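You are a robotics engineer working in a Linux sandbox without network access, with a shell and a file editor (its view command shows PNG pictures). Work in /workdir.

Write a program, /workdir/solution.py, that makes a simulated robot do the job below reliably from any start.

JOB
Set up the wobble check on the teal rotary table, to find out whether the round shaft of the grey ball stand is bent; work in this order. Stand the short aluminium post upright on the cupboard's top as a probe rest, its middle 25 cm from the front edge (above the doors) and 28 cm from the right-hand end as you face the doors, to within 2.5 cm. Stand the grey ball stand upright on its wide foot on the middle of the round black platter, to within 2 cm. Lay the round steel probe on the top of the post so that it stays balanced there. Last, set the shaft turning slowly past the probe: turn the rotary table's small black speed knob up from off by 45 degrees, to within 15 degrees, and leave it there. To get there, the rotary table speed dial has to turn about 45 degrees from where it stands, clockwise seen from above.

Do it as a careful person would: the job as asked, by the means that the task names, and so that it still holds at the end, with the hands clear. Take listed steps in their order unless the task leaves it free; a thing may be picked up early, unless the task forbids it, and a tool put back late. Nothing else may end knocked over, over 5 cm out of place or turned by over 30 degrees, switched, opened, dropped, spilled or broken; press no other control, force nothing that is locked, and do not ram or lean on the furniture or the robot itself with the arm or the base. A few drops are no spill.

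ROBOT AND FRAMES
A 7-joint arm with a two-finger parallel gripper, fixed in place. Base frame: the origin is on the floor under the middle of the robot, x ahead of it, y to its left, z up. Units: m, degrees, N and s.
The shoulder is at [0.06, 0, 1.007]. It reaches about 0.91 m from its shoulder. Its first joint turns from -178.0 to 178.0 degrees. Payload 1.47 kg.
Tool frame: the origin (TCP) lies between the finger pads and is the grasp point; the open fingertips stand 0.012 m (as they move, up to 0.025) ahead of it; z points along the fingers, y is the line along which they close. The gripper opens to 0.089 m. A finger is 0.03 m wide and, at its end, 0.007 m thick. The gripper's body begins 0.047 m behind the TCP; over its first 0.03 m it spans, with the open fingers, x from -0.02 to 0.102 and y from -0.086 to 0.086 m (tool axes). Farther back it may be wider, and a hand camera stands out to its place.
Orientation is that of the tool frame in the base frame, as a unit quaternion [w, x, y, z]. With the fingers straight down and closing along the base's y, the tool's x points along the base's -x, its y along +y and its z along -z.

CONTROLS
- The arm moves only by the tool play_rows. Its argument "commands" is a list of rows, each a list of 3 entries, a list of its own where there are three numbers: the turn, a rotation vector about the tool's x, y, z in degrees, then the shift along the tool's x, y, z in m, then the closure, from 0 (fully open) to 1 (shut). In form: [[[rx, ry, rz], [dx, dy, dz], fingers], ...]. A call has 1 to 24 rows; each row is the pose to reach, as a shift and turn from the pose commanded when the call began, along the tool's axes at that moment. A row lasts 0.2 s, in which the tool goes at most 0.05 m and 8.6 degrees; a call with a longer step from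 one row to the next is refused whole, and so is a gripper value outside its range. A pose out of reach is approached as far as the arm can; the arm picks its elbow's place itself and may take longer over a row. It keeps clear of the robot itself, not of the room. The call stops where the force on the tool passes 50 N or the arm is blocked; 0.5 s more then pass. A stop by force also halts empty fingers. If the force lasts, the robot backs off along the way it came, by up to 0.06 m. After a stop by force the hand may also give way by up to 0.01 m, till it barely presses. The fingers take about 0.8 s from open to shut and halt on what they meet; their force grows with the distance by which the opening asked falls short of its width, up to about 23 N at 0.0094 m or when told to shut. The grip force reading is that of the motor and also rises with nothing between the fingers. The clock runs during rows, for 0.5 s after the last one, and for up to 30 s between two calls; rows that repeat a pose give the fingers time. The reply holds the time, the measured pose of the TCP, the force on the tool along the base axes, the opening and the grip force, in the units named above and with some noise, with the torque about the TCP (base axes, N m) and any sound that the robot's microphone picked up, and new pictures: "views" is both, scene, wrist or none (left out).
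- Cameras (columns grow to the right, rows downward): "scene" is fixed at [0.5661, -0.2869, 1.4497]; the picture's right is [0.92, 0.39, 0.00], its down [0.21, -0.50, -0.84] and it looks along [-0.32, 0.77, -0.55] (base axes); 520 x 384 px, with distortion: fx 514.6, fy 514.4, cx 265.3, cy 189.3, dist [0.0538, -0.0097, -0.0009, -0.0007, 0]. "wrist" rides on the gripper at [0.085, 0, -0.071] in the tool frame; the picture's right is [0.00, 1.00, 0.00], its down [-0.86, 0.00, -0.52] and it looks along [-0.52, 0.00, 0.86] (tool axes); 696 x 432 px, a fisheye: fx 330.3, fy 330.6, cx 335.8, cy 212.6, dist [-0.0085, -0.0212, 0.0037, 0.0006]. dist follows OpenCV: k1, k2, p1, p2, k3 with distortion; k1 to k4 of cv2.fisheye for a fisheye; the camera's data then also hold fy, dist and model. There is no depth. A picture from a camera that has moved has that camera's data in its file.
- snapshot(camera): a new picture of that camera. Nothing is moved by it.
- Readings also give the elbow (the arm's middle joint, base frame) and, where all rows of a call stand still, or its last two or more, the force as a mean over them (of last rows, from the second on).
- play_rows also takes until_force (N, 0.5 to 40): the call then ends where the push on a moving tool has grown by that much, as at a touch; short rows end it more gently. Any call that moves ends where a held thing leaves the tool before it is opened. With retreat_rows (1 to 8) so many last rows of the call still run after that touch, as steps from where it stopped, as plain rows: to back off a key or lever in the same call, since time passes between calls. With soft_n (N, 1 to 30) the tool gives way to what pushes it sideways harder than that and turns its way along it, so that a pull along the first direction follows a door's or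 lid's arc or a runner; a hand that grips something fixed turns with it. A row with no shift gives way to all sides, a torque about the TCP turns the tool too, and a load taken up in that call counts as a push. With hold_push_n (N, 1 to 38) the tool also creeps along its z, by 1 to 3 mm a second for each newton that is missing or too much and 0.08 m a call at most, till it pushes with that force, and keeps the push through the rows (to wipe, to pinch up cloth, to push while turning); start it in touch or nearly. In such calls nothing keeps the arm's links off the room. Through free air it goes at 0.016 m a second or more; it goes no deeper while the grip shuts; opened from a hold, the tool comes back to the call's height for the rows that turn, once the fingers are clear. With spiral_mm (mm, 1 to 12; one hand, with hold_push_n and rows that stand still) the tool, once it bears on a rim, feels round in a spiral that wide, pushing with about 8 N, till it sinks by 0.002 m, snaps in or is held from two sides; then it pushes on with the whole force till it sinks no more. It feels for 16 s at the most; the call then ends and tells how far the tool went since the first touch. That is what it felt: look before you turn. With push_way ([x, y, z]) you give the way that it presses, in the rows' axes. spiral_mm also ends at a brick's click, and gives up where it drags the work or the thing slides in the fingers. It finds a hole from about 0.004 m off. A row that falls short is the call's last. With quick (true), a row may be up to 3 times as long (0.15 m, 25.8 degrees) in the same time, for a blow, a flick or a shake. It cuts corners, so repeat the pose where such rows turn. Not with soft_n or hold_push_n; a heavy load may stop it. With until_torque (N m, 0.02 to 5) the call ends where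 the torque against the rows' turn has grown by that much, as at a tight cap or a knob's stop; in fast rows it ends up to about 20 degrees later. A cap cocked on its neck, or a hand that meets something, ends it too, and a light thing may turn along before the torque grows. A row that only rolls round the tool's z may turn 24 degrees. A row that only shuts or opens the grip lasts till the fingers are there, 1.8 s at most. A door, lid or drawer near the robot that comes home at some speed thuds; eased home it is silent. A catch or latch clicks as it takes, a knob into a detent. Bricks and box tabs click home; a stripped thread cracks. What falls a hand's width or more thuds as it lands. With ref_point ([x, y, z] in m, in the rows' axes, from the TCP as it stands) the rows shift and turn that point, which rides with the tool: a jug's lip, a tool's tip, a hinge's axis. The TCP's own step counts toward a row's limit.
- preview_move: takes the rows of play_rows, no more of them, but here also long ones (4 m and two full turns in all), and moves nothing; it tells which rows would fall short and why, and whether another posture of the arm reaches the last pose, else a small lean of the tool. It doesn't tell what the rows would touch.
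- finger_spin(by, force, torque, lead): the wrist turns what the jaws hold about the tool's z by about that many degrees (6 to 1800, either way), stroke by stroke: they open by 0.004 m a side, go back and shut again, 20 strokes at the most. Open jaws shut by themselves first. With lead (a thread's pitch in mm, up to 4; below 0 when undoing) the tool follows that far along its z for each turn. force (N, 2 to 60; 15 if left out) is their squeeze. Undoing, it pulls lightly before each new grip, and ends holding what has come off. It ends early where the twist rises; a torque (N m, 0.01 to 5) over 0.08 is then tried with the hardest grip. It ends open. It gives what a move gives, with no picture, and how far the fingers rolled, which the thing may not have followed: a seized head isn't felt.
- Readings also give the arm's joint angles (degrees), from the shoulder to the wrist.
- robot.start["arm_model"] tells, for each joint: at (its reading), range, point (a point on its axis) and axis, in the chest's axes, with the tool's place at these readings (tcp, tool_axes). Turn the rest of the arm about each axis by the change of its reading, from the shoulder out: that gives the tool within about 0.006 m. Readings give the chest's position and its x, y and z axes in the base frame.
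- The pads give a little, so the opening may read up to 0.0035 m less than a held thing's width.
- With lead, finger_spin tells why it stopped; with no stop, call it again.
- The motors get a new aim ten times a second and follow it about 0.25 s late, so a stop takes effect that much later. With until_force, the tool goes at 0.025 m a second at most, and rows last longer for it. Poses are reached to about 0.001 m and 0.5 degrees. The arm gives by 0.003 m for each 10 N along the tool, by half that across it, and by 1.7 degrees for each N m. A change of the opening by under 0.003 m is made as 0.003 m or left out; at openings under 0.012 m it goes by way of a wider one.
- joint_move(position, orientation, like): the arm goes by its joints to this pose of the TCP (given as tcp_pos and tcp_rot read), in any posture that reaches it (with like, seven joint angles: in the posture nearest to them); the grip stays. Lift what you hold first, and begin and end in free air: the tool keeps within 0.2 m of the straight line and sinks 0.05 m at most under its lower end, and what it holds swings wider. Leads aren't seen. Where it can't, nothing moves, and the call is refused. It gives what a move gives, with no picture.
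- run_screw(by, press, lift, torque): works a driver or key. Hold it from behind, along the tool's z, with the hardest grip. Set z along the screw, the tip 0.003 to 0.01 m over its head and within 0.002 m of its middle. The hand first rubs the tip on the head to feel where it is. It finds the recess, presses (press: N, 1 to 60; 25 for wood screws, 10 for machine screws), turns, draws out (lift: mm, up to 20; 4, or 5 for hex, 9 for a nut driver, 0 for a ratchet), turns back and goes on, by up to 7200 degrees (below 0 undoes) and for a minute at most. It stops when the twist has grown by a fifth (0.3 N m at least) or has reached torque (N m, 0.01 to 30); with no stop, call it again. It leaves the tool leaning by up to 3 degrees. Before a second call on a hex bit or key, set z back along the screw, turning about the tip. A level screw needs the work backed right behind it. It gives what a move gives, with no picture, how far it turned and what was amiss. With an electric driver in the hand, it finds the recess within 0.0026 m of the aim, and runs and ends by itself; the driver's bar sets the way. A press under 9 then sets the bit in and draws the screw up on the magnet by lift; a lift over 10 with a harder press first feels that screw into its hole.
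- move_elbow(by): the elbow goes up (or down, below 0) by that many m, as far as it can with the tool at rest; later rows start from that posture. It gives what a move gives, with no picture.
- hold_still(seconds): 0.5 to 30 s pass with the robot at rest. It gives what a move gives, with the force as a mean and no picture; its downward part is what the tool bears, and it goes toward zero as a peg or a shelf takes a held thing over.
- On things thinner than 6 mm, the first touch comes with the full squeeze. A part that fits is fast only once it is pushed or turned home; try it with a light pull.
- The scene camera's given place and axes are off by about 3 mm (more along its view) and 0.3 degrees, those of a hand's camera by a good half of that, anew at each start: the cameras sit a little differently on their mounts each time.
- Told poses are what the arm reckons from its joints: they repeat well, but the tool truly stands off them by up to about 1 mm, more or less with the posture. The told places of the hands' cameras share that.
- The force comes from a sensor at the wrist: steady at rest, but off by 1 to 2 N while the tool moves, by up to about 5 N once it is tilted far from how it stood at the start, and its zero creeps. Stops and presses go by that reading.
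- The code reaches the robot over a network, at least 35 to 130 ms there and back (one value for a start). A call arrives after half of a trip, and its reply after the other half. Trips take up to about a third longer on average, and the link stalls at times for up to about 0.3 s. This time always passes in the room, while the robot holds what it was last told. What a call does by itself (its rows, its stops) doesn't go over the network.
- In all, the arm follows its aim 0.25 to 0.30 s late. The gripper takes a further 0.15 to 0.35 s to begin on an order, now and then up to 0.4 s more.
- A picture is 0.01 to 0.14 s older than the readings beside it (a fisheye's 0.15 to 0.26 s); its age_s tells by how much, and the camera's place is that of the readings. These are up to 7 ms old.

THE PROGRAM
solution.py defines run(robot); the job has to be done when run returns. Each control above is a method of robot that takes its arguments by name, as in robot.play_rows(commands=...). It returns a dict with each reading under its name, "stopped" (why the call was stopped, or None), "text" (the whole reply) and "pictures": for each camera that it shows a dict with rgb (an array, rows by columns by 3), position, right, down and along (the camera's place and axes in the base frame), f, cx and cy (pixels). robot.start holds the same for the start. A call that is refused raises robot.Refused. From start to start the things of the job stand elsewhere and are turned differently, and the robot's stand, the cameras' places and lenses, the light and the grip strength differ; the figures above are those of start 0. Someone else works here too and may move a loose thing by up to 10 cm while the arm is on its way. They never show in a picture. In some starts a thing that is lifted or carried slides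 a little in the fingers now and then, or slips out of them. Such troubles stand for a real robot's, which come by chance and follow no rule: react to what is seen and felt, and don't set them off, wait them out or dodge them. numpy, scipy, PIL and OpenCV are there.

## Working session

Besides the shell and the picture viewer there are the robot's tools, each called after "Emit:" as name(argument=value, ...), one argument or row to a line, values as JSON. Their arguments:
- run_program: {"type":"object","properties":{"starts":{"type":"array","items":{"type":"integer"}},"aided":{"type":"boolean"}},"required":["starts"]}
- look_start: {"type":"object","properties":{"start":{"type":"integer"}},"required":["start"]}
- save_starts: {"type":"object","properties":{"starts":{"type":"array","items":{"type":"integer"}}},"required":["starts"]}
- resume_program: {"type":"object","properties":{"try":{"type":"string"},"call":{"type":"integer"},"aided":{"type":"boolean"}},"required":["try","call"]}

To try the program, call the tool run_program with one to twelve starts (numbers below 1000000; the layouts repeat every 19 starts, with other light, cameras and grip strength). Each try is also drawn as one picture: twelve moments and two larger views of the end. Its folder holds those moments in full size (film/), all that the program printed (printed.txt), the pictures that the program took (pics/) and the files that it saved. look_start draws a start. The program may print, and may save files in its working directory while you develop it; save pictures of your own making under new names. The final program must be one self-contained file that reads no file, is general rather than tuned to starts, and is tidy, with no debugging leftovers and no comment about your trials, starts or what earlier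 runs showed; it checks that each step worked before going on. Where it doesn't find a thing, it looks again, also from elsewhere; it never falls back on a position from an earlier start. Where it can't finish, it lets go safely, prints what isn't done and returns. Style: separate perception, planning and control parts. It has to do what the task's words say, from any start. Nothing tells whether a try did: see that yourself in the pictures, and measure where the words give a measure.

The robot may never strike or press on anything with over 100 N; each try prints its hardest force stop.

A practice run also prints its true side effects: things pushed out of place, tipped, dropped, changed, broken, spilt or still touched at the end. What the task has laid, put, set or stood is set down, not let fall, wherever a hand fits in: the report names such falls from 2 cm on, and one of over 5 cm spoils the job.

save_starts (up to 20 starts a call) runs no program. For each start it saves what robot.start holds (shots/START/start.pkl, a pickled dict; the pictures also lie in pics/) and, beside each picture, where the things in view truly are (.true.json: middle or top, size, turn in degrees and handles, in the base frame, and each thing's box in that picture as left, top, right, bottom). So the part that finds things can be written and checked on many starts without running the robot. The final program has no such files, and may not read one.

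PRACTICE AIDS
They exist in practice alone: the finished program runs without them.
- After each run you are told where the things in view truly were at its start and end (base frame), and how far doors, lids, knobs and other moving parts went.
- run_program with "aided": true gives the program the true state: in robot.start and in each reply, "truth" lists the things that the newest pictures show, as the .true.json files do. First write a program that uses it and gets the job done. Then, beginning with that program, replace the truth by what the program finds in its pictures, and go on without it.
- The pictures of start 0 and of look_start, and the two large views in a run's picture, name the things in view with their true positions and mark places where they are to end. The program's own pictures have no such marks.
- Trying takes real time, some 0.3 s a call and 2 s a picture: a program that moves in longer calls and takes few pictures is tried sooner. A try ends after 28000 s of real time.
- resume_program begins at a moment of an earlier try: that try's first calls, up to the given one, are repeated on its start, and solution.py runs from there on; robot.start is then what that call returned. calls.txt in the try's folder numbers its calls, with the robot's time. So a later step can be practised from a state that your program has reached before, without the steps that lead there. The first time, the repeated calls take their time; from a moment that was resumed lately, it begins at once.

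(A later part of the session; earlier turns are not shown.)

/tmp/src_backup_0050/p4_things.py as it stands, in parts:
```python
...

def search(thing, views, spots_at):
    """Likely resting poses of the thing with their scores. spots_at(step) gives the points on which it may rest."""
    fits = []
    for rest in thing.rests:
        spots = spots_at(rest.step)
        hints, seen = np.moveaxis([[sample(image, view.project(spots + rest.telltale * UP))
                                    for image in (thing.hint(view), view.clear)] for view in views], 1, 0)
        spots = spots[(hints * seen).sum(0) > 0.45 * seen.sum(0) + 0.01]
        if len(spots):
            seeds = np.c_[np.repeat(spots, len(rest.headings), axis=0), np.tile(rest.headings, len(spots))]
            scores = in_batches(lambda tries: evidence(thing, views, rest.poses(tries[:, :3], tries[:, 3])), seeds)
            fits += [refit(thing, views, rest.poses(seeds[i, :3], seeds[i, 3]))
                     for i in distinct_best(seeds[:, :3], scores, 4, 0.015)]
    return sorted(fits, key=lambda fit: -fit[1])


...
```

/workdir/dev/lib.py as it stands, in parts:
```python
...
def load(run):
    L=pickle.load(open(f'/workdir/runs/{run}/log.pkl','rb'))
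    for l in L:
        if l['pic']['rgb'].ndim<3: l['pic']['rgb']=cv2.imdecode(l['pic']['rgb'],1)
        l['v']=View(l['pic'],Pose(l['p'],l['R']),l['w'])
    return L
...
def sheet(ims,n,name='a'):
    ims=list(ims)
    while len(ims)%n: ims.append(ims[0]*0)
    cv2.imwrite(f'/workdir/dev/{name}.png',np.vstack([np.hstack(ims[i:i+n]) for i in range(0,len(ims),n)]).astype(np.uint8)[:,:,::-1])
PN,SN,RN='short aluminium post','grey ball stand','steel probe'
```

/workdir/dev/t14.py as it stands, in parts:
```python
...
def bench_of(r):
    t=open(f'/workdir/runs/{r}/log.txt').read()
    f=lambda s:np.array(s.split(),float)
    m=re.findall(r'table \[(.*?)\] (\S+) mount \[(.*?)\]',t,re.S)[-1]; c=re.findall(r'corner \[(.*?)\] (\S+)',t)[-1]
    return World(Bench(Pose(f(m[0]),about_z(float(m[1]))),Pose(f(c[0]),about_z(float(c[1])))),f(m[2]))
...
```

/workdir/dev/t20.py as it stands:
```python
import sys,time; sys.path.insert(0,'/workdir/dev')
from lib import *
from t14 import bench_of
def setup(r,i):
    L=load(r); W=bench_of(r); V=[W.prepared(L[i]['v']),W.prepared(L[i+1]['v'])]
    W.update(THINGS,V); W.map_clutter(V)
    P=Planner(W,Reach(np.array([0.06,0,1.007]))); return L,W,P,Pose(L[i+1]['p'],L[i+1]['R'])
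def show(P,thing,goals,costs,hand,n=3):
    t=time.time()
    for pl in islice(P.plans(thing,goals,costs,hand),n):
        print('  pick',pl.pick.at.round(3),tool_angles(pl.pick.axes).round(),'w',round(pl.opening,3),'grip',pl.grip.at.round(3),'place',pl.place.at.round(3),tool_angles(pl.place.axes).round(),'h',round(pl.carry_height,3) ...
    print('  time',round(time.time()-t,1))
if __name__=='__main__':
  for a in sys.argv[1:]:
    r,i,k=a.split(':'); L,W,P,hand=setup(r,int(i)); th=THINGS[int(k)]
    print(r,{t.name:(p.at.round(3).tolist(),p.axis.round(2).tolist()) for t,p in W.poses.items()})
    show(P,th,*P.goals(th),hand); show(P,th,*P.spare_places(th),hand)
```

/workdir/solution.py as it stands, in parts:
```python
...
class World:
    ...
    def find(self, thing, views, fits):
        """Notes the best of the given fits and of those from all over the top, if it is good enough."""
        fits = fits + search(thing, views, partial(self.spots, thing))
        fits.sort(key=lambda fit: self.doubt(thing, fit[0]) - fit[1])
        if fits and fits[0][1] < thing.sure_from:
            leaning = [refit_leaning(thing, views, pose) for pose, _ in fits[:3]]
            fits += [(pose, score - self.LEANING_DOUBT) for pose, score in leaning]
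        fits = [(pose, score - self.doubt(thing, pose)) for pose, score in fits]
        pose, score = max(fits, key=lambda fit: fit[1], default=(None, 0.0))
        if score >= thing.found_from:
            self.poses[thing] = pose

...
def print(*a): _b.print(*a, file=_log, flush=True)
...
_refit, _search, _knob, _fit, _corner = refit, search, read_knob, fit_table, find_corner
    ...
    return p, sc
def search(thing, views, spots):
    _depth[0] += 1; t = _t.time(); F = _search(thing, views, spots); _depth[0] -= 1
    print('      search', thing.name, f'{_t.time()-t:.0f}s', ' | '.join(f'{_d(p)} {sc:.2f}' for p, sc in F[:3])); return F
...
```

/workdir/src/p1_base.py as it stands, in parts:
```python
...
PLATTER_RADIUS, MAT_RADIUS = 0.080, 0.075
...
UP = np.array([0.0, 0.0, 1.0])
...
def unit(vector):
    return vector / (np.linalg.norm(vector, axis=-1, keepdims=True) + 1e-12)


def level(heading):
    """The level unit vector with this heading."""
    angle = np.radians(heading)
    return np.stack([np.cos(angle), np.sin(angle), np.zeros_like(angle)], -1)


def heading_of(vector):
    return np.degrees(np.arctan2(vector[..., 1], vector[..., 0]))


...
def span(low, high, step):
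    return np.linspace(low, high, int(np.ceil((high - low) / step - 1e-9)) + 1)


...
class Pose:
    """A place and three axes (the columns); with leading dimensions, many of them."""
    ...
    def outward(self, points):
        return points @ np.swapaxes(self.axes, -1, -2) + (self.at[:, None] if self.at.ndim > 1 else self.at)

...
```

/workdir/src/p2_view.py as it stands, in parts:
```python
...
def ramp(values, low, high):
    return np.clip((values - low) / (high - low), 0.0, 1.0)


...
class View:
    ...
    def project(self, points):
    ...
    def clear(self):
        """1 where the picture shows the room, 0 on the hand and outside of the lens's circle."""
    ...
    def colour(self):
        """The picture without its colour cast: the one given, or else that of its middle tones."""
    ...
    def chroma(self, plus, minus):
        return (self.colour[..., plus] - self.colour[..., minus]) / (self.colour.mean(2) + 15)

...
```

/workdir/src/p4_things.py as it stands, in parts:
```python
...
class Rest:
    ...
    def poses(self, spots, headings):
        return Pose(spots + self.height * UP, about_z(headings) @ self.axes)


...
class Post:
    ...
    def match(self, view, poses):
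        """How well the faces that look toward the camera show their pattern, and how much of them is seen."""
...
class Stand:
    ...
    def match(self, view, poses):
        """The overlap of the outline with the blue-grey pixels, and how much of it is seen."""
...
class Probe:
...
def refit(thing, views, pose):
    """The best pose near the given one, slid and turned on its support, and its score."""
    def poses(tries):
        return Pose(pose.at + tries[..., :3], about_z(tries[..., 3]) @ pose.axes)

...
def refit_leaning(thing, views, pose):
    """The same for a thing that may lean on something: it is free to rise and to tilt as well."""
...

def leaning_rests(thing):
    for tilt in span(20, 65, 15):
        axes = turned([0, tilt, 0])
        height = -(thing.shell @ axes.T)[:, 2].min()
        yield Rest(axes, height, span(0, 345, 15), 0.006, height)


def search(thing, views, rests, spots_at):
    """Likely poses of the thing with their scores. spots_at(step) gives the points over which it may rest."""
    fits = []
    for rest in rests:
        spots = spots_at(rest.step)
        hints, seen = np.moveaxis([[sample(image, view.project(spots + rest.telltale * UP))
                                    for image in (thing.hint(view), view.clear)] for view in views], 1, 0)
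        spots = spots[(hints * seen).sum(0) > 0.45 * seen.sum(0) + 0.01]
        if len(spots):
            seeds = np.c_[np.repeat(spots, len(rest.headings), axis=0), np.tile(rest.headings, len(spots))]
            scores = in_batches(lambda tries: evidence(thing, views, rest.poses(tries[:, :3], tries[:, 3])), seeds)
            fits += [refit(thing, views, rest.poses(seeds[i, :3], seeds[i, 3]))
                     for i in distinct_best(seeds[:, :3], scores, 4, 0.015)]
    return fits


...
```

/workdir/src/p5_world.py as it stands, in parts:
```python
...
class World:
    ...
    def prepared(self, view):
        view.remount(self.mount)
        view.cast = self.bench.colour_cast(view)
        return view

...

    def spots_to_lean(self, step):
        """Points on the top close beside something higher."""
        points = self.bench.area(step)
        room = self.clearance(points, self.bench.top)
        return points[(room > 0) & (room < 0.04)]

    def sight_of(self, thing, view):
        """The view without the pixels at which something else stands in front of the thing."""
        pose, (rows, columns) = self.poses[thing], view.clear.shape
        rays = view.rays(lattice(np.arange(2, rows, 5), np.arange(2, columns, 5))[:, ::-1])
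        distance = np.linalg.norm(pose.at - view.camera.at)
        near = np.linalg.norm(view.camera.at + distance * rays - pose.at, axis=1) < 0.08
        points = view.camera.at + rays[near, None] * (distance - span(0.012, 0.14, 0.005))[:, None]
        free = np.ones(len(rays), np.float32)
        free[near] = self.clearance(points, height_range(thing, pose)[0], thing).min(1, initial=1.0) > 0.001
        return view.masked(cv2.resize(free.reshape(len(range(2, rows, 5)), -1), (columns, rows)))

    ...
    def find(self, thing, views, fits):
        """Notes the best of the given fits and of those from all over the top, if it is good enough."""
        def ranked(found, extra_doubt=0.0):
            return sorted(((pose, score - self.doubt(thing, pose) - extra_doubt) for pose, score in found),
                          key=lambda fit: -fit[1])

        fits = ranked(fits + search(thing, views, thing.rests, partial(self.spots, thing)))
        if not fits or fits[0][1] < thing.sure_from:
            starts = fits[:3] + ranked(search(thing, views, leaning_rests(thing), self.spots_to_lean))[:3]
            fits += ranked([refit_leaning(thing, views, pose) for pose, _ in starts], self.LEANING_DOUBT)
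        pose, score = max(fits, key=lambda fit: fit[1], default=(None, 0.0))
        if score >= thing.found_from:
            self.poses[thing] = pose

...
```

```bash
cd /workdir; cat dev/harness.txt; echo ------; cat dev/hook_tight.txt; echo -----; cat dev/t28.py; echo ----; cat dev/lib.py; echo ----; cat dev/snaps.py; ls runs | tail -50
```

```text
# ---------------- development harness (not part of the final program)
import builtins as _b, pickle as _pk, time as _t, traceback as _tb
_log = open('log.txt', 'w'); _t0 = _t.time()
def print(*a): _b.print(*a, file=_log, flush=True)
class _Stop(BaseException): pass
class _Proxy:
    def __init__(s, r):
        s._r, s.start, s.Refused, s.n, s.last, s.shots, s.truth = r, r.start, r.Refused, 0, r.start, [], {}
        s.note(r.start)
    def note(s, rep):
        for t in rep.get('truth') or []: s.truth[t['name']] = t
    def short(s):
        o = ''
        for n, k in (('short aluminium post', 'P'), ('grey ball stand', 'S'), ('steel probe', 'R')):
            t = s.truth.get(n)
            if t: o += f" {k}{t['centre']}/{t['yaw']:.0f}/{t['tilt']}".replace(', ', ',')
        return o
    def __getattr__(s, name):
        f = getattr(s._r, name)
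        def g(**kw):
            s.n += 1
            if s.n > 700 or _t.time() - _t0 > 1500: raise _Stop()
            who = '<'.join(x.name for x in _tb.extract_stack()[-7:-2][::-1] if x.name not in ('run', 'call', 'play', '<genexpr>', '<listcomp>'))
            try: rep = f(**kw)
            except s.Refused as e:
                print(s.n, name, who, 'REFUSED', e); raise
            s.note(rep)
            if name == 'snapshot':
                pic = dict(rep['pictures'][kw['camera']]); pic['rgb'] = cv2.imencode('.png', pic['rgb'])[1]
                w, x, y, z = s.last['tcp_rot']
                s.shots.append(dict(tag=who, n=s.n, pic=pic, truth=dict(s.truth), p=np.array(s.last['tcp_pos']), R=Rotation.from_quat([x, y, z, w]).as_matrix(), w=s.last['width']))
                print(s.n, 'SNAP', len(s.shots) - 1, who, s.short())
            elif name == 'preview_move': print(s.n, 'preview', rep['text'][:150].split('truth')[0].strip())
            else:
                s.last = l = rep; w, x, y, z = l['tcp_rot']
                an = tool_angles(Rotation.from_quat([x, y, z, w]).as_matrix()).round().tolist()
                print(s.n, who, f"t{l['clock']} p{l['tcp_pos']} a{an} F{l['ft_force']} w{l['width']} q{[round(v) for v in l['joint angles']]}".replace(', ', ','),
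                      'STOP ' + l['stopped'][:60] if l['stopped'] else '', l.get('heard', ''), 'SHORT' if 'out of reach' in l['text'] else '')
            return rep
        return g
def _d(p): return f"{p.at.round(3).tolist()} ax{p.axis.round(2).tolist()}".replace(', ', ',')
_refit, _search, _knob, _fit, _corner = refit, search, read_knob, fit_table, find_corner
_depth = [0]
def refit(thing, views, pose):
    p, sc = _refit(thing, views, pose)
    if not _depth[0]: print('      refit', thing.name, _d(p), f'{sc:.2f}')
    return p, sc
def search(thing, views, rests, spots):
    _depth[0] += 1; t = _t.time(); F = sorted(_search(thing, views, rests, spots), key=lambda f: -f[1]); _depth[0] -= 1
    print('      search', thing.name, f'{_t.time()-t:.0f}s', ' | '.join(f'{_d(p)} {sc:.2f}' for p, sc in F[:3])); return F
_find = World.find
def _f(self, thing, views, fits):
    _find(self, thing, views, fits); print('      found', thing.name, _d(self.poses[thing]) if thing in self.poses else None)
World.find = _f
def read_knob(v, b):
    m, a = _knob(v, b); print('      knob', m.round(4), round(a, 1)); return m, a
def fit_table(v, r):
    t, m = _fit(v, r); print('      table', t.at.round(4), heading_of(t.axes[:, 0]).round(1), 'mount', m.round(4)); return t, m
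def find_corner(v, t):
    c = _corner(v, t); print('      corner', c.at.round(4), heading_of(c.axes[:, 0]).round(1), 'goal', Bench(t, c).post_goal.round(4)); return c
_work = Job.work
def _w(self):
    try: _work(self)
    except Exception: print(_tb.format_exc()); raise
Job.work = _w
def run(robot):
    r = _Proxy(robot); job = Job(r)
    try:
        _hook(job, r); job.run()
    except _Stop: print('HARNESS STOP')
    except Exception: print(_tb.format_exc()); _b.print('CRASH', _tb.format_exc()[-300:])
    _pk.dump(r.shots, open('log.pkl', 'wb'))
    print('real', round(_t.time() - _t0))
    _log.close()
    _b.print(' '.join(l.strip().replace('Trouble: the ', '')[:34] + ';' for l in open('log.txt') if l[:1].isalpha() and 'slipped' not in l)[:420], open('log.txt').read().count('slipped'), 'slips')
def _hook(job, r): pass
------
# dev only: let a thing go at an awkward place beside the case or the post
_carry = Job.carry
_drops = {}
def _drop_carry(self, plan, goal):
    arm, th, b = self.arm, plan.thing, self.world.bench
    if _drops.get(th.name, 0) < _DROPS[th.name] and is_upright(plan.start) == is_upright(goal) and any(np.linalg.norm((goal.at - g)[:2]) < 0.02 for g in (b.post_goal, b.table.at)):
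        _drops[th.name] = _drops.get(th.name, 0) + 1
        (b0, b1), (l0, l1) = _AREA[th.name]
        spot = b.table.outward(np.array([_rng.uniform(b0, b1), _rng.uniform(l0, l1), 0.0]))
        there = plan.place
        there = Pose(there.at + (spot - goal.at) * [1, 1, 0], there.axes).at_height(plan.carry_height)
        arm.rise_to(plan.carry_height, Arm.CARRYING); arm.move(there, Arm.CARRYING)
        if th is not PROBE: arm.feel_down(there.raised(-0.025), Arm.GUARDED)
        print('FORCED', th.name, b.table.inward(spot).round(3)[:2])
        arm.held = None; arm.set_opening(th.grip_width + 0.012)
        raise Trouble(f"the {th.name} slipped out of the fingers")
    return _carry(self, plan, goal)
Job.carry = _drop_carry
def _hook(job, r):
    global _rng, _DROPS
    _rng = np.random.default_rng(int(np.asarray(r.start['pictures']['scene']['rgb']).sum()))
    job.ROUNDS = 14
_DROPS = {'post': 0, 'ball stand': 1, 'probe': 1}
_AREA = {'post': ((-0.06, 0.04), (0.075, 0.11)), 'ball stand': ((-0.12, -0.03), (0.075, 0.115)), 'probe': ((-0.12, -0.02), (0.085, 0.13))}
-----
import sys,time,os; sys.path.insert(0,'/workdir/dev')
from t20 import *
_rl=S.refit_leaning
def rl(th,V,p):
    q,s=_rl(th,V,p); print('      lean',th.name,p.at.round(3),p.axis.round(2),'->',q.at.round(3),q.axis.round(2),round(s,2)); return q,s
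S.refit_leaning=rl
for a in sys.argv[1:]:
    r,i,k=a.split(':'); t=time.time(); L,W,P,hand=setup(r,int(i)); th=THINGS[int(k)]
    print(a,round(time.time()-t),'s',{t.name:(p.at.round(3).tolist(),p.axis.round(2).tolist()) for t,p in W.poses.items()})
    if th in W.poses: show(P,th,*P.goals(th),hand,2)
----
import glob,pickle,json,types,sys,numpy as np,cv2
src=''.join(open(f).read() for f in sorted(glob.glob('/workdir/src/p*.py')))
S=types.ModuleType('S'); sys.modules['S']=S; exec(compile(src,'solution','exec'),S.__dict__)
from S import *
def rot_of(q): return Rotation.from_quat([q[1],q[2],q[3],q[0]]).as_matrix()
def load(run):
    L=pickle.load(open(f'/workdir/runs/{run}/log.pkl','rb'))
    for l in L:
        if l['pic']['rgb'].ndim<3: l['pic']['rgb']=cv2.imdecode(l['pic']['rgb'],1)
        l['v']=View(l['pic'],Pose(l['p'],l['R']),l['w'])
    return L
def start(s):
    d=pickle.load(open(f'/workdir/shots/{s}/start.pkl','rb')); T={}
    for c in ('scene','wrist'):
        for t in json.load(open(f'/workdir/shots/{s}/pics/000_{c}.true.json'))['things']: T[t['name']]=t
    return [View(d['pictures']['scene']),View(d['pictures']['wrist'],Pose(np.array(d['tcp_pos']),rot_of(d['tcp_rot'])),d['width'])],T
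RUNS=['003_start0','004_start1','004_start2','004_start3','004_start4','004_start7']
def dots(im,px,col,sc=1):
    for x,y in np.asarray(px).reshape(-1,2):
        x,y=int(round((x+.5)*sc-.5)),int(round((y+.5)*sc-.5))
        if 0<=x<im.shape[1] and 0<=y<im.shape[0]: im[y,x]=col
def sheet(ims,n,name='a'):
    ims=list(ims)
    while len(ims)%n: ims.append(ims[0]*0)
    cv2.imwrite(f'/workdir/dev/{name}.png',np.vstack([np.hstack(ims[i:i+n]) for i in range(0,len(ims),n)]).astype(np.uint8)[:,:,::-1])
PN,SN,RN='short aluminium post','grey ball stand','steel probe'
----
import sys; sys.path.insert(0,'/workdir/dev')
from lib import *
ims=[]
for a in sys.argv[1:]:
    r,ii=a.split(':'); L=load(r)
    for i in ii.split(','): ims.append(np.clip(L[int(i)]['v'].rgb*1.2,0,255))
sheet(ims,2)
008_start8
008_start9
009_start19
009_start21
009_start23
009_start25
009_start28
009_start30
010_start0
011_start0
012_start23
012_start25
012_start26
012_start27
012_start29
012_start31
012_start35
012_start37
013_start100
013_start101
013_start102
013_start103
013_start104
013_start105
013_start106
013_start107
013_start108
013_start109
013_start110
013_start111
014_start112
014_start113
014_start114
014_start115
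014_start116
014_start117
014_start118
014_start130
014_start149
014_start168
014_start187
014_start206
018_start38
018_start39
018_start40
018_start41
018_start42
018_start43
018_start44
018_start45
```

```bash
cd /workdir; cp -r src /tmp/src_backup_0135
python3 - <<'EOF'
import re
p='src/p4_things.py'; s=open(p).read()
a=s.index('def leaning_rests(thing):'); b=s.index('def search(')
s=s[:a]+s[b:]
s=s.replace('def search(thing, views, rests, spots_at):','def search(thing, views, spots_at):').replace('    for rest in rests:\n        spots = spots_at','    for rest in thing.rests:\n        spots = spots_at')
open(p,'w').write(s)
p='src/p5_world.py'; s=open(p).read()
a=s.index('    def spots_to_lean('); b=s.index('    def sight_of(')
s=s[:a]+s[b:]
s=s.replace('search(thing, views, thing.rests, partial(self.spots, thing))','search(thing, views, partial(self.spots, thing))')
s=s.replace('''            starts = fits[:3] + ranked(search(thing, views, leaning_rests(thing), self.spots_to_lean))[:3]
            fits += ranked([refit_leaning(thing, views, pose) for pose, _ in starts], self.LEANING_DOUBT)''','''            fits += ranked([refit_leaning(thing, views, pose) for pose, _ in fits[:3]], self.LEANING_DOUBT)''')
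open(p,'w').write(s)
p='dev/harness.txt'; s=open(p).read()
s=s.replace('def search(thing, views, rests, spots):','def search(thing, views, spots):').replace('_search(thing, views, rests, spots)','_search(thing, views, spots)')
open(p,'w').write(s)
EOF
cat dev/t20.py; grep -n "SNAP\|refit ball\|search ball\|found ball" runs/018_start42/log.txt | cut -c1-220 | head -80
```

```text
import sys,time; sys.path.insert(0,'/workdir/dev')
from lib import *
from t14 import bench_of
def setup(r,i):
    L=load(r); W=bench_of(r); V=[W.prepared(L[i]['v']),W.prepared(L[i+1]['v'])]
    W.update(THINGS,V); W.map_clutter(V)
    P=Planner(W,Reach(np.array([0.06,0,1.007]))); return L,W,P,Pose(L[i+1]['p'],L[i+1]['R'])
def show(P,thing,goals,costs,hand,n=3):
    t=time.time()
    for pl in islice(P.plans(thing,goals,costs,hand),n):
        print('  pick',pl.pick.at.round(3),tool_angles(pl.pick.axes).round(),'w',round(pl.opening,3),'grip',pl.grip.at.round(3),'place',pl.place.at.round(3),tool_angles(pl.place.axes).round(),'h',round(pl.carry_height,3))
    print('  time',round(time.time()-t,1))
if __name__=='__main__':
  for a in sys.argv[1:]:
    r,i,k=a.split(':'); L,W,P,hand=setup(r,int(i)); th=THINGS[int(k)]
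    print(r,{t.name:(p.at.round(3).tolist(),p.axis.round(2).tolist()) for t,p in W.poses.items()})
    show(P,th,*P.goals(th),hand); show(P,th,*P.spare_places(th),hand)
2:2 SNAP 0 view<views_from<learn_bench<survey<work  P[0.527,0.255,0.924]/-138/0 S[0.456,0.362,0.851]/-107/0 R[0.358,0.389,0.828]/44/0
4:4 SNAP 1 view<views_from<learn_bench<survey<work  P[0.527,0.255,0.924]/-138/0 S[0.456,0.362,0.851]/-107/0 R[0.358,0.389,0.828]/44/0
6:6 SNAP 2 view<views_from<learn_bench<survey<work  P[0.527,0.255,0.924]/-138/0 S[0.456,0.362,0.851]/-107/0 R[0.358,0.389,0.828]/44/0
8:8 SNAP 3 view<views_from<learn_bench<survey<work  P[0.527,0.255,0.924]/-138/0 S[0.456,0.362,0.851]/-107/0 R[0.358,0.389,0.828]/44/0
12:      search ball stand 6s [0.455,0.362,0.852] ax[0.0,0.0,1.0] 0.95 | [0.455,0.362,0.852] ax[0.0,0.0,1.0] 0.95 | [0.455,0.362,0.852] ax[0.0,0.0,1.0] 0.94
16:11 SNAP 4 view<look<take<bring<work  P[0.527,0.255,0.924]/-138/0 S[0.456,0.362,0.851]/-107/0 R[0.358,0.389,0.828]/44/0
19:13 SNAP 5 view<look<take<bring<work  P[0.527,0.255,0.924]/-138/0 S[0.456,0.362,0.851]/-107/0 R[0.358,0.389,0.828]/44/0
35:28 SNAP 6 view<views_from<survey<work<_w  P[0.526,0.351,0.86]/-90/0 S[0.456,0.362,0.851]/-107/0 R[0.358,0.389,0.828]/44/0
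37:30 SNAP 7 view<views_from<survey<work<_w  P[0.526,0.351,0.86]/-90/0 S[0.456,0.362,0.851]/-107/0 R[0.358,0.389,0.828]/44/0
39:      refit ball stand [0.456,0.362,0.852] ax[0.0,0.0,1.0] 0.92
43:33 SNAP 8 view<look<take<bring<work  P[0.526,0.351,0.86]/-90/0 S[0.456,0.362,0.851]/-107/0 R[0.358,0.389,0.828]/44/0
44:      refit ball stand [0.456,0.362,0.852] ax[0.0,0.0,1.0] 0.95
46:35 SNAP 9 view<look<take<bring<work  P[0.526,0.351,0.86]/-90/0 S[0.456,0.362,0.851]/-107/0 R[0.358,0.389,0.828]/44/0
47:      refit ball stand [0.458,0.363,0.852] ax[0.0,0.0,1.0] 0.94
59:45 SNAP 10 view<views_from<survey<work<_w  P[0.526,0.351,0.86]/-90/0 S[0.447,0.346,0.839]/161/103 R[0.358,0.389,0.828]/44/0
61:47 SNAP 11 view<views_from<survey<work<_w  P[0.526,0.351,0.86]/-90/0 S[0.447,0.346,0.839]/161/103 R[0.358,0.389,0.828]/44/0
64:      search ball stand 5s [0.447,0.349,0.84] ax[-0.01,0.97,-0.23] 0.77 | [0.448,0.342,0.84] ax[0.21,-0.95,-0.23] 0.56 | [0.445,0.332,0.852] ax[0.0,0.0,1.0] 0.51
68:51 SNAP 12 view<look<take<bring<work  P[0.526,0.351,0.86]/-90/0 S[0.447,0.346,0.839]/161/103 R[0.358,0.389,0.828]/44/0
69:      refit ball stand [0.446,0.345,0.84] ax[0.03,0.97,-0.23] 0.76
71:53 SNAP 13 view<look<take<bring<work  P[0.526,0.351,0.86]/-90/0 S[0.447,0.346,0.839]/161/103 R[0.358,0.389,0.828]/44/0
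72:      refit ball stand [0.447,0.344,0.84] ax[0.03,0.97,-0.23] 0.81
86:66 SNAP 14 view<views_from<survey<work<_w  P[0.526,0.351,0.86]/-90/0 S[0.465,0.43,0.851]/-90/0 R[0.358,0.389,0.828]/44/0
88:68 SNAP 15 view<views_from<survey<work<_w  P[0.526,0.351,0.86]/-90/0 S[0.465,0.43,0.851]/-90/0 R[0.358,0.389,0.828]/44/0
91:      search ball stand 2s [0.464,0.43,0.852] ax[0.0,0.0,1.0] 0.95 | [0.464,0.43,0.852] ax[0.0,0.0,1.0] 0.95 | [0.464,0.43,0.852] ax[0.0,0.0,1.0] 0.95
94:71 SNAP 16 view<look<take<bring<work  P[0.526,0.351,0.86]/-90/0 S[0.465,0.43,0.851]/-90/0 R[0.358,0.389,0.828]/44/0
95:      refit ball stand [0.465,0.431,0.852] ax[0.0,0.0,1.0] 0.95
97:73 SNAP 17 view<look<take<bring<work  P[0.526,0.351,0.86]/-90/0 S[0.465,0.43,0.851]/-90/0 R[0.358,0.389,0.828]/44/0
98:      refit ball stand [0.463,0.432,0.852] ax[0.0,0.0,1.0] 0.94
113:88 SNAP 18 view<views_from<survey<work<_w  P[0.526,0.351,0.86]/-90/0 S[0.524,0.219,0.915]/-105/0 R[0.358,0.389,0.828]/44/0
115:90 SNAP 19 view<views_from<survey<work<_w  P[0.526,0.351,0.86]/-90/0 S[0.524,0.219,0.915]/-105/0 R[0.358,0.389,0.828]/44/0
117:      refit ball stand [0.521,0.223,0.916] ax[0.0,0.0,1.0] 0.68
119:      search ball stand 2s [0.521,0.223,0.916] ax[0.0,0.0,1.0] 0.68 | [0.521,0.223,0.916] ax[0.0,0.0,1.0] 0.68 | [0.521,0.223,0.916] ax[0.0,0.0,1.0] 0.68
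122:93 SNAP 20 view<look<take<bring<work  P[0.526,0.351,0.86]/-90/0 S[0.524,0.219,0.915]/-105/0 R[0.358,0.389,0.828]/44/0
125:95 SNAP 21 view<look<take<bring<work  P[0.526,0.351,0.86]/-90/0 S[0.524,0.219,0.915]/-105/0 R[0.358,0.389,0.828]/44/0
139:106 SNAP 22 view<views_from<survey<work<_w  P[0.526,0.351,0.86]/-90/0 S[0.524,0.219,0.915]/-105/0 R[0.446,0.321,0.861]/96/62
141:108 SNAP 23 view<views_from<survey<work<_w  P[0.526,0.351,0.86]/-90/0 S[0.524,0.219,0.915]/-105/0 R[0.446,0.321,0.861]/96/62
143:      refit ball stand [0.521,0.223,0.916] ax[0.0,0.0,1.0] 0.69
144:      search ball stand 3s [0.521,0.223,0.916] ax[0.0,0.0,1.0] 0.69 | [0.521,0.223,0.916] ax[0.0,0.0,1.0] 0.69 | [0.521,0.223,0.916] ax[0.0,0.0,1.0] 0.69
147:110 SNAP 24 view<views_from<survey<work<_w  P[0.526,0.351,0.86]/-90/0 S[0.524,0.219,0.915]/-105/0 R[0.446,0.321,0.861]/96/62
149:112 SNAP 25 view<views_from<survey<work<_w  P[0.526,0.351,0.86]/-90/0 S[0.524,0.219,0.915]/-105/0 R[0.446,0.321,0.861]/96/62
153:115 SNAP 26 view<views_from<survey<work<_w  P[0.526,0.351,0.86]/-90/0 S[0.524,0.219,0.915]/-105/0 R[0.446,0.321,0.861]/96/62
155:117 SNAP 27 view<views_from<survey<work<_w  P[0.526,0.351,0.86]/-90/0 S[0.524,0.219,0.915]/-105/0 R[0.446,0.321,0.861]/96/62
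159:120 SNAP 28 view<look<take<bring<work  P[0.526,0.351,0.86]/-90/0 S[0.524,0.219,0.915]/-105/0 R[0.446,0.321,0.861]/96/62
166:125 SNAP 29 view<views_from<survey<work<_w  P[0.526,0.351,0.86]/-90/0 S[0.524,0.219,0.915]/-105/0 R[0.446,0.321,0.861]/96/62
168:127 SNAP 30 view<views_from<survey<work<_w  P[0.526,0.351,0.86]/-90/0 S[0.524,0.219,0.915]/-105/0 R[0.446,0.321,0.861]/96/62
170:      refit ball stand [0.522,0.221,0.916] ax[0.0,0.0,1.0] 0.72
171:      search ball stand 2s [0.522,0.221,0.916] ax[0.0,0.0,1.0] 0.72 | [0.522,0.221,0.916] ax[0.0,0.0,1.0] 0.72 | [0.522,0.221,0.916] ax[0.0,0.0,1.0] 0.72
174:129 SNAP 31 view<views_from<survey<work<_w  P[0.526,0.351,0.86]/-90/0 S[0.524,0.219,0.915]/-105/0 R[0.446,0.321,0.861]/96/62
176:131 SNAP 32 view<views_from<survey<work<_w  P[0.526,0.351,0.86]/-90/0 S[0.524,0.219,0.915]/-105/0 R[0.446,0.321,0.861]/96/62
180:134 SNAP 33 view<views_from<survey<work<_w  P[0.526,0.351,0.86]/-90/0 S[0.524,0.219,0.915]/-105/0 R[0.446,0.321,0.861]/96/62
182:136 SNAP 34 view<views_from<survey<work<_w  P[0.526,0.351,0.86]/-90/0 S[0.524,0.219,0.915]/-105/0 R[0.446,0.321,0.861]/96/62
187:139 SNAP 35 view<views_from<survey<work<_w  P[0.526,0.351,0.86]/-90/0 S[0.524,0.219,0.915]/-105/0 R[0.446,0.321,0.861]/96/62
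189:141 SNAP 36 view<views_from<survey<work<_w  P[0.526,0.351,0.86]/-90/0 S[0.524,0.219,0.915]/-105/0 R[0.446,0.321,0.861]/96/62
191:      refit ball stand [0.523,0.223,0.916] ax[0.0,0.0,1.0] 0.70
192:      search ball stand 2s [0.523,0.223,0.916] ax[0.0,0.0,1.0] 0.70 | [0.523,0.223,0.916] ax[0.0,0.0,1.0] 0.70 | [0.523,0.223,0.916] ax[0.0,0.0,1.0] 0.70
195:143 SNAP 37 view<views_from<survey<work<_w  P[0.526,0.351,0.86]/-90/0 S[0.524,0.219,0.915]/-105/0 R[0.446,0.321,0.861]/96/62
197:145 SNAP 38 view<views_from<survey<work<_w  P[0.526,0.351,0.86]/-90/0 S[0.524,0.219,0.915]/-105/0 R[0.446,0.321,0.861]/96/62
201:148 SNAP 39 view<views_from<survey<work<_w  P[0.526,0.351,0.86]/-90/0 S[0.524,0.219,0.915]/-105/0 R[0.446,0.321,0.861]/96/62
203:150 SNAP 40 view<views_from<survey<work<_w  P[0.526,0.351,0.86]/-90/0 S[0.524,0.219,0.915]/-105/0 R[0.446,0.321,0.861]/96/62
207:153 SNAP 41 view<look<take<bring<work  P[0.526,0.351,0.86]/-90/0 S[0.524,0.219,0.915]/-105/0 R[0.446,0.321,0.861]/96/62
213:157 SNAP 42 view<views_from<survey<work<_w  P[0.526,0.351,0.86]/-90/0 S[0.524,0.219,0.915]/-105/0 R[0.446,0.321,0.861]/96/62
215:159 SNAP 43 view<views_from<survey<work<_w  P[0.526,0.351,0.86]/-90/0 S[0.524,0.219,0.915]/-105/0 R[0.446,0.321,0.861]/96/62
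217:      refit ball stand [0.522,0.222,0.916] ax[0.0,0.0,1.0] 0.71
218:      search ball stand 2s [0.522,0.222,0.916] ax[0.0,0.0,1.0] 0.71 | [0.522,0.222,0.916] ax[0.0,0.0,1.0] 0.71 | [0.522,0.222,0.916] ax[0.0,0.0,1.0] 0.71
221:161 SNAP 44 view<views_from<survey<work<_w  P[0.526,0.351,0.86]/-90/0 S[0.524,0.219,0.915]/-105/0 R[0.446,0.321,0.861]/96/62
223:163 SNAP 45 view<views_from<survey<work<_w  P[0.526,0.351,0.86]/-90/0 S[0.524,0.219,0.915]/-105/0 R[0.446,0.321,0.861]/96/62
227:166 SNAP 46 view<views_from<survey<work<_w  P[0.526,0.351,0.86]/-90/0 S[0.524,0.219,0.915]/-105/0 R[0.446,0.321,0.861]/96/62
229:168 SNAP 47 view<views_from<survey<work<_w  P[0.526,0.351,0.86]/-90/0 S[0.524,0.219,0.915]/-105/0 R[0.446,0.321,0.861]/96/62
234:171 SNAP 48 view<views_from<survey<work<_w  P[0.526,0.351,0.86]/-90/0 S[0.524,0.219,0.915]/-105/0 R[0.446,0.321,0.861]/96/62
236:173 SNAP 49 view<views_from<survey<work<_w  P[0.526,0.351,0.86]/-90/0 S[0.524,0.219,0.915]/-105/0 R[0.446,0.321,0.861]/96/62
238:      refit ball stand [0.523,0.221,0.916] ax[0.0,0.0,1.0] 0.71
239:      search ball stand 2s [0.523,0.221,0.916] ax[0.0,0.0,1.0] 0.71 | [0.522,0.221,0.916] ax[0.0,0.0,1.0] 0.71 | [0.523,0.221,0.916] ax[0.0,0.0,1.0] 0.71
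242:175 SNAP 50 view<views_from<survey<work<_w  P[0.526,0.351,0.86]/-90/0 S[0.524,0.219,0.915]/-105/0 R[0.446,0.321,0.861]/96/62
244:177 SNAP 51 view<views_from<survey<work<_w  P[0.526,0.351,0.86]/-90/0 S[0.524,0.219,0.915]/-105/0 R[0.446,0.321,0.861]/96/62
248:180 SNAP 52 view<views_from<survey<work<_w  P[0.526,0.351,0.86]/-90/0 S[0.524,0.219,0.915]/-105/0 R[0.446,0.321,0.861]/96/62
250:182 SNAP 53 view<views_from<survey<work<_w  P[0.526,0.351,0.86]/-90/0 S[0.524,0.219,0.915]/-105/0 R[0.446,0.321,0.861]/96/62
254:185 SNAP 54 view<look<take<bring<work  P[0.526,0.351,0.86]/-90/0 S[0.524,0.219,0.915]/-105/0 R[0.446,0.321,0.861]/96/62
260:189 SNAP 55 view<views_from<survey<work<_w  P[0.526,0.351,0.86]/-90/0 S[0.524,0.219,0.915]/-105/0 R[0.446,0.321,0.861]/96/62
262:191 SNAP 56 view<views_from<survey<work<_w  P[0.526,0.351,0.86]/-90/0 S[0.524,0.219,0.915]/-105/0 R[0.446,0.321,0.861]/96/62
264:      refit ball stand [0.521,0.223,0.916] ax[0.0,0.0,1.0] 0.68
```

```bash
cd /workdir; cat dev/t14.py | head -30; cat > dev/t29.py <<'EOF'
import sys,time; sys.path.insert(0,'/workdir/dev')
from t20 import *
r=sys.argv[1]; L=load(r); W=bench_of(r); ims=[]
for i in map(int,sys.argv[2].split(',')):
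    v=W.prepared(L[i]['v']); c=np.array(L[i]['truth'][SN]['centre']) if L[i]['truth'] else W.bench.table.at+0.031*UP
    x,y=v.project(c[None])[0].astype(int); sl=np.s_[max(y-45,0):max(y-45,0)+90,max(x-45,0):max(x-45,0)+90]
    z=lambda a: cv2.resize(np.float32(a[sl]),None,fx=3,fy=3,interpolation=cv2.INTER_NEAREST)
    g=lambda a: np.repeat(z(a)[...,None],3,2)
    ims+=[np.clip(z(v.rgb)*1.2,0,255),g(v.slate*255),g(np.clip(v.chroma(2,0)/0.4*255,0,255)),g(np.clip(v.chroma(1,0)/0.2*255,0,255))]
    print(i,v.cast)
sheet(ims,4)
EOF
OMP_NUM_THREADS=1 python3 dev/t29.py 018_start42 18,19,24,25
```

```text
import sys,re,os; sys.path.insert(0,'/workdir/dev')
from lib import *
def bench_of(r):
    t=open(f'/workdir/runs/{r}/log.txt').read()
    f=lambda s:np.array(s.split(),float)
    m=re.findall(r'table \[(.*?)\] (\S+) mount \[(.*?)\]',t,re.S)[-1]; c=re.findall(r'corner \[(.*?)\] (\S+)',t)[-1]
    return World(Bench(Pose(f(m[0]),about_z(float(m[1]))),Pose(f(c[0]),about_z(float(c[1])))),f(m[2]))
if __name__=='__main__':
  ring = level(span(0, 345, 15))
  for r in sorted(os.listdir('runs')):
    if r<'006': continue
    L=load(r); W=bench_of(r); bench=W.bench
    for l in [l for l in L if 'turn_knob' in l['tag']]:
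        view=W.prepared(l['v'])
        def match(points, pattern):
            pixels = view.project(points)
            return correlation(sample(view.light, pixels), pattern, sample(view.clear, pixels), 0.1)
        o=[]
        for radii in ((0.0105, 0.012, 0.014, 0.0155),(0.011,0.0125,0.0155,0.017),(0.012,0.013,0.0155,0.0165)):
            rim = np.vstack([radius * ring - 0.005 * UP for radius in radii])
            shift, rs = climb(lambda tries: match(bench.knob + tries[:, None] + rim, np.repeat([0, 0, 1, 1], len(ring))),np.zeros(3), [0.003, 0.003, 0.0])
            middle=bench.knob+shift
            bar = lattice([-0.0028, -0.0007, 0.0007, 0.0028], span(0.003, 0.0105, 0.0015), [0.0])
            def pointer(tries):
                axes = bench.table.axes @ about_z(-tries[:, 0])
                return match(Pose(middle + tries[:, 1:] * axes[..., 0], axes).outward(bar), 1.0 * (abs(bar[:, 0]) < 0.001))
            seeds = lattice(span(-90, 265, 5), [-0.001, 0.0, 0.001])
            (angle, _), bs = climb(pointer, seeds[np.argmax(pointer(seeds))], [4.0, 0.0005])
            o.append(f'{middle[:2].round(4)} {rs:.2f} {angle:5.1f} {bs:.2f}')
        print(r,l['n'],' | '.join(o))
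18 [0.9369465 1.0174448 1.045397 ]
19 [0.9365747 1.0162327 1.0479237]
24 [0.93706095 1.0167426  1.046356  ]
25 [0.937814  1.0166888 1.0453193]
```

View /workdir/dev/a.png

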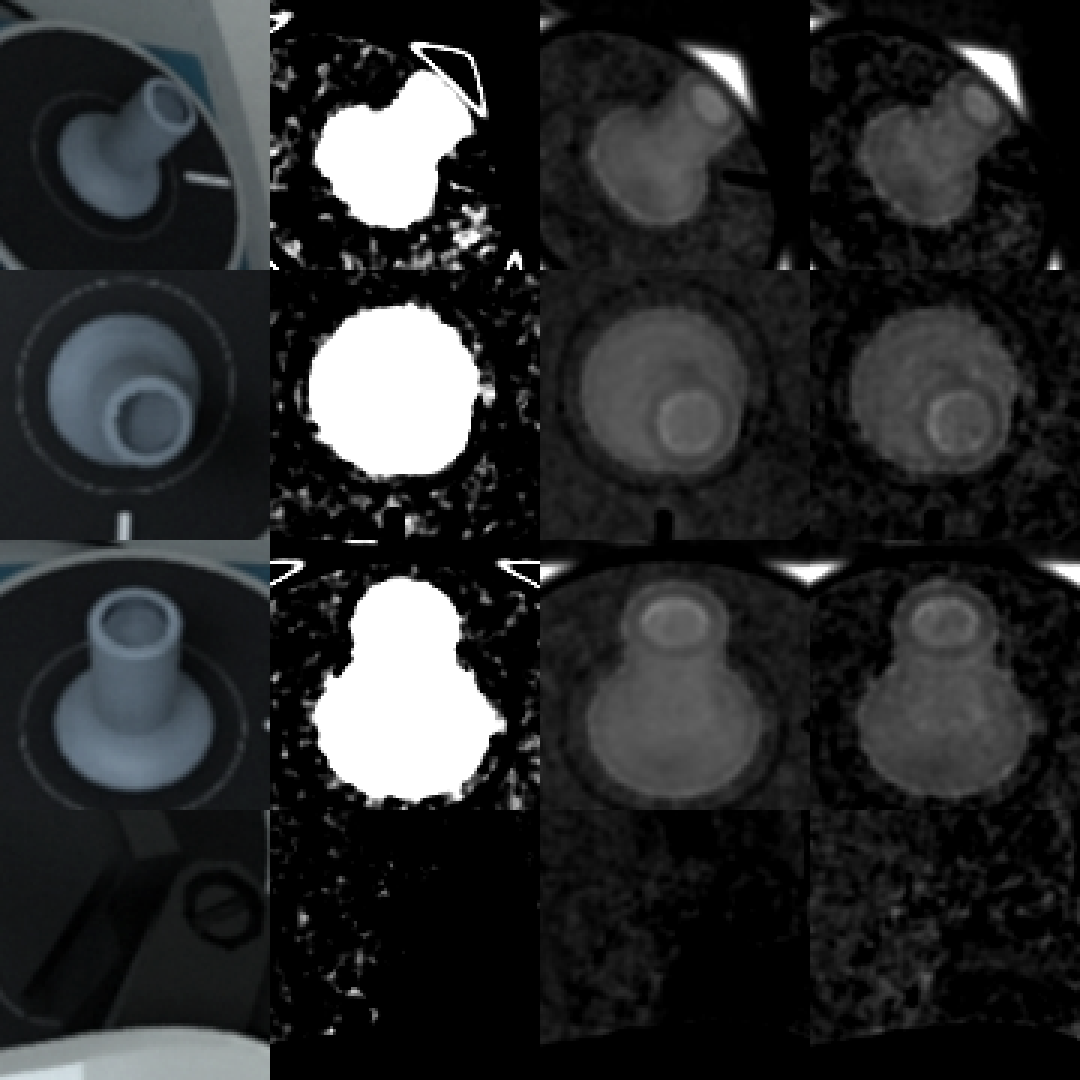

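```bash
cd /workdir; cat > dev/t30.py <<'EOF'
# stand scores at known poses for variants of the colour mask
import sys,time,os,re; sys.path.insert(0,'/workdir/dev')
from t20 import *
def base(v):
    blue, green = v.chroma(2, 0), v.chroma(1, 0)
    return (ramp(blue, 0.03, 0.07) * ramp(green, 0.010, 0.030) * ramp(green, 0.15, 0.10) * ramp(0.85 * blue - green, 0.0, 0.012))
def lvl(v): return np.median(v.colour.mean(2)[v.clear>0])
VAR={'base':base,
 'abs':lambda v: base(v)*ramp(v.colour[...,2]-v.colour[...,0],4,8),
 'abs2':lambda v: base(v)*ramp(v.colour[...,2]-v.colour[...,0],5,10),
 'br':lambda v: base(v)*ramp(v.colour.mean(2),32,48),
 'rel':lambda v: base(v)*ramp(v.colour.mean(2)/lvl(v),0.28,0.42),
 'rel2':lambda v: base(v)*ramp(v.colour.mean(2)/lvl(v),0.22,0.36)}
out=[]
for r in sorted(os.listdir('runs')):
    if r<'012' or not os.path.exists(f'runs/{r}/log.pkl'): continue
    L=load(r); W=bench_of(r); lines=open(f'runs/{r}/log.txt').read().split('\n'); snaps=[]; seen=set()
    for l in lines:
        m=re.match(r'\d+ SNAP (\d+) (\S+)',l)
        if m: snaps.append((int(m[1]),m[2]))
        m=re.match(r'\s+(?:refit|search) ball stand (?:\d+s )?\[(.*?)\] ax\[(.*?)\] (\S+)',l)
        if m and 'survey' in snaps[-1][1] and float(m[3])>0.55:
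            at=np.array(m[1].split(','),float); ax=unit(np.array(m[2].split(','),float))
            key=tuple((at/0.02).round()); 
            if key in seen: continue
            seen.add(key)
            pose=Pose(at,np.eye(3)) if ax[2]>0.95 else STAND.rests[1].poses(at-0.019*UP,heading_of(ax))
            V=[W.prepared(L[i]['v']) for i,_ in snaps[-2:]]; row=[]
            for k,f in VAR.items():
                for v in V: v.__dict__['slate']=np.float32(f(v))
                row.append(refit(STAND,V,pose)[1])
            kind=('plat' if at[2]>0.89 else 'top')+('U' if ax[2]>0.95 else 'L')
            out.append((kind,r,row,lvl(V[0])))
for kind in ('topU','topL','platU','platL'):
    A=np.array([o[2] for o in out if o[0]==kind])
    if len(A): print(kind,len(A)); [print('  ',k,np.percentile(A[:,i],[0,10,50,100]).round(2)) for i,k in enumerate(VAR)]
print(np.percentile([o[3] for o in out],[0,10,50,90,100]))
EOF
time OMP_NUM_THREADS=1 python3 dev/t30.py
```

```text
topU 50
   base [0.8  0.87 0.93 0.96]
   abs [0.57 0.68 0.8  0.93]
   abs2 [0.39 0.52 0.68 0.88]
   br [0.61 0.73 0.85 0.95]
   rel [0.71 0.78 0.87 0.94]
   rel2 [0.74 0.81 0.91 0.96]
topL 14
   base [0.61 0.66 0.83 0.9 ]
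   abs [0.69 0.7  0.75 0.89]
   abs2 [0.6  0.62 0.7  0.84]
   br [0.61 0.65 0.8  0.89]
   rel [0.61 0.65 0.82 0.89]
   rel2 [0.6  0.65 0.84 0.9 ]
platU 45
   base [0.6  0.63 0.84 0.89]
   abs [0.56 0.85 0.88 0.91]
   abs2 [0.53 0.76 0.85 0.9 ]
   br [0.61 0.85 0.89 0.9 ]
   rel [0.61 0.86 0.89 0.9 ]
   rel2 [0.61 0.83 0.87 0.9 ]
platL 2
   base [0.57 0.57 0.57 0.58]
   abs [0.54 0.54 0.55 0.56]
   abs2 [0.52 0.52 0.52 0.53]
   br [0.57 0.57 0.57 0.58]
   rel [0.57 0.57 0.57 0.57]
   rel2 [0.57 0.57 0.57 0.58]
[ 72.03219604  87.55690002 100.66213226 117.10201263 134.74450684]
real	1m58.717s
user	1m57.218s
sys	0m1.306s
```

```bash
cd /workdir; python3 - <<'EOF'
s=open('dev/t30.py').read()
a=s.index("VAR={"); b=s.index("out=[]")
s=s[:a]+'''def gate(v,lo,hi):
    px=v.project(W.bench.table.outward(MAT_RADIUS*level(span(0,345,15))))
    m=cv2.fillConvexPoly(np.zeros(v.clear.shape,np.uint8),np.round(px).astype(np.int32),1)>0
    b=v.colour.mean(2); sel=m&(v.clear>0)
    if sel.sum()<50: return 1.0
    return np.where(m,ramp(b/np.median(b[sel]),lo,hi),1.0)
VAR={'base':base,'g1':lambda v:base(v)*gate(v,1.1,1.3),'g2':lambda v:base(v)*gate(v,1.2,1.5),'g3':lambda v:base(v)*gate(v,1.3,1.7)}
'''+s[b:]
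s=s.replace("out.append((kind,r,row,lvl(V[0])))","out.append((kind,r,row,lvl(V[0])))\n            if min(row[1:])<0.72: print(kind,r,snaps[-2][0],at,ax.round(2),np.round(row,2))")
open('dev/t31.py','w').write(s)
EOF
time OMP_NUM_THREADS=1 python3 dev/t31.py
```

```text
platU 012_start26 14 [0.504 0.309 0.906] [0. 0. 1.] [0.63 0.63 0.63 0.63]
platU 012_start26 19 [0.504 0.31  0.906] [0. 0. 1.] [0.63 0.63 0.63 0.63]
platU 012_start26 21 [0.503 0.308 0.915] [0. 0. 1.] [0.62 0.62 0.62 0.62]
platU 012_start26 57 [0.502 0.31  0.915] [0. 0. 1.] [0.61 0.61 0.61 0.61]
platL 012_start26 80 [0.516 0.3   0.894] [ 0.86 -0.46 -0.23] [0.57 0.57 0.57 0.57]
platL 012_start26 94 [0.519 0.31  0.894] [ 0.97 -0.08 -0.23] [0.58 0.57 0.57 0.58]
topL 018_start45 10 [0.49  0.344 0.838] [-0.05  0.97 -0.23] [0.61 0.61 0.61 0.61]
topL 018_start45 14 [0.491 0.344 0.838] [-0.01  0.97 -0.23] [0.62 0.62 0.62 0.62]
topU 50
   base [0.8  0.87 0.93 0.96]
   g1 [0.8  0.87 0.93 0.96]
   g2 [0.8  0.87 0.93 0.96]
   g3 [0.8  0.87 0.93 0.96]
topL 14
   base [0.61 0.66 0.83 0.9 ]
   g1 [0.61 0.66 0.83 0.9 ]
   g2 [0.61 0.66 0.83 0.9 ]
   g3 [0.61 0.66 0.83 0.9 ]
platU 45
   base [0.6  0.63 0.84 0.89]
   g1 [0.61 0.84 0.87 0.9 ]
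   g2 [0.61 0.85 0.88 0.9 ]
   g3 [0.61 0.86 0.88 0.9 ]
platL 2
   base [0.57 0.57 0.57 0.58]
   g1 [0.57 0.57 0.57 0.57]
   g2 [0.57 0.57 0.57 0.57]
   g3 [0.57 0.57 0.57 0.58]
[ 72.03219604  87.55690002 100.66213226 117.10201263 134.74450684]
real	1m18.948s
user	1m17.788s
sys	0m1.104s
```

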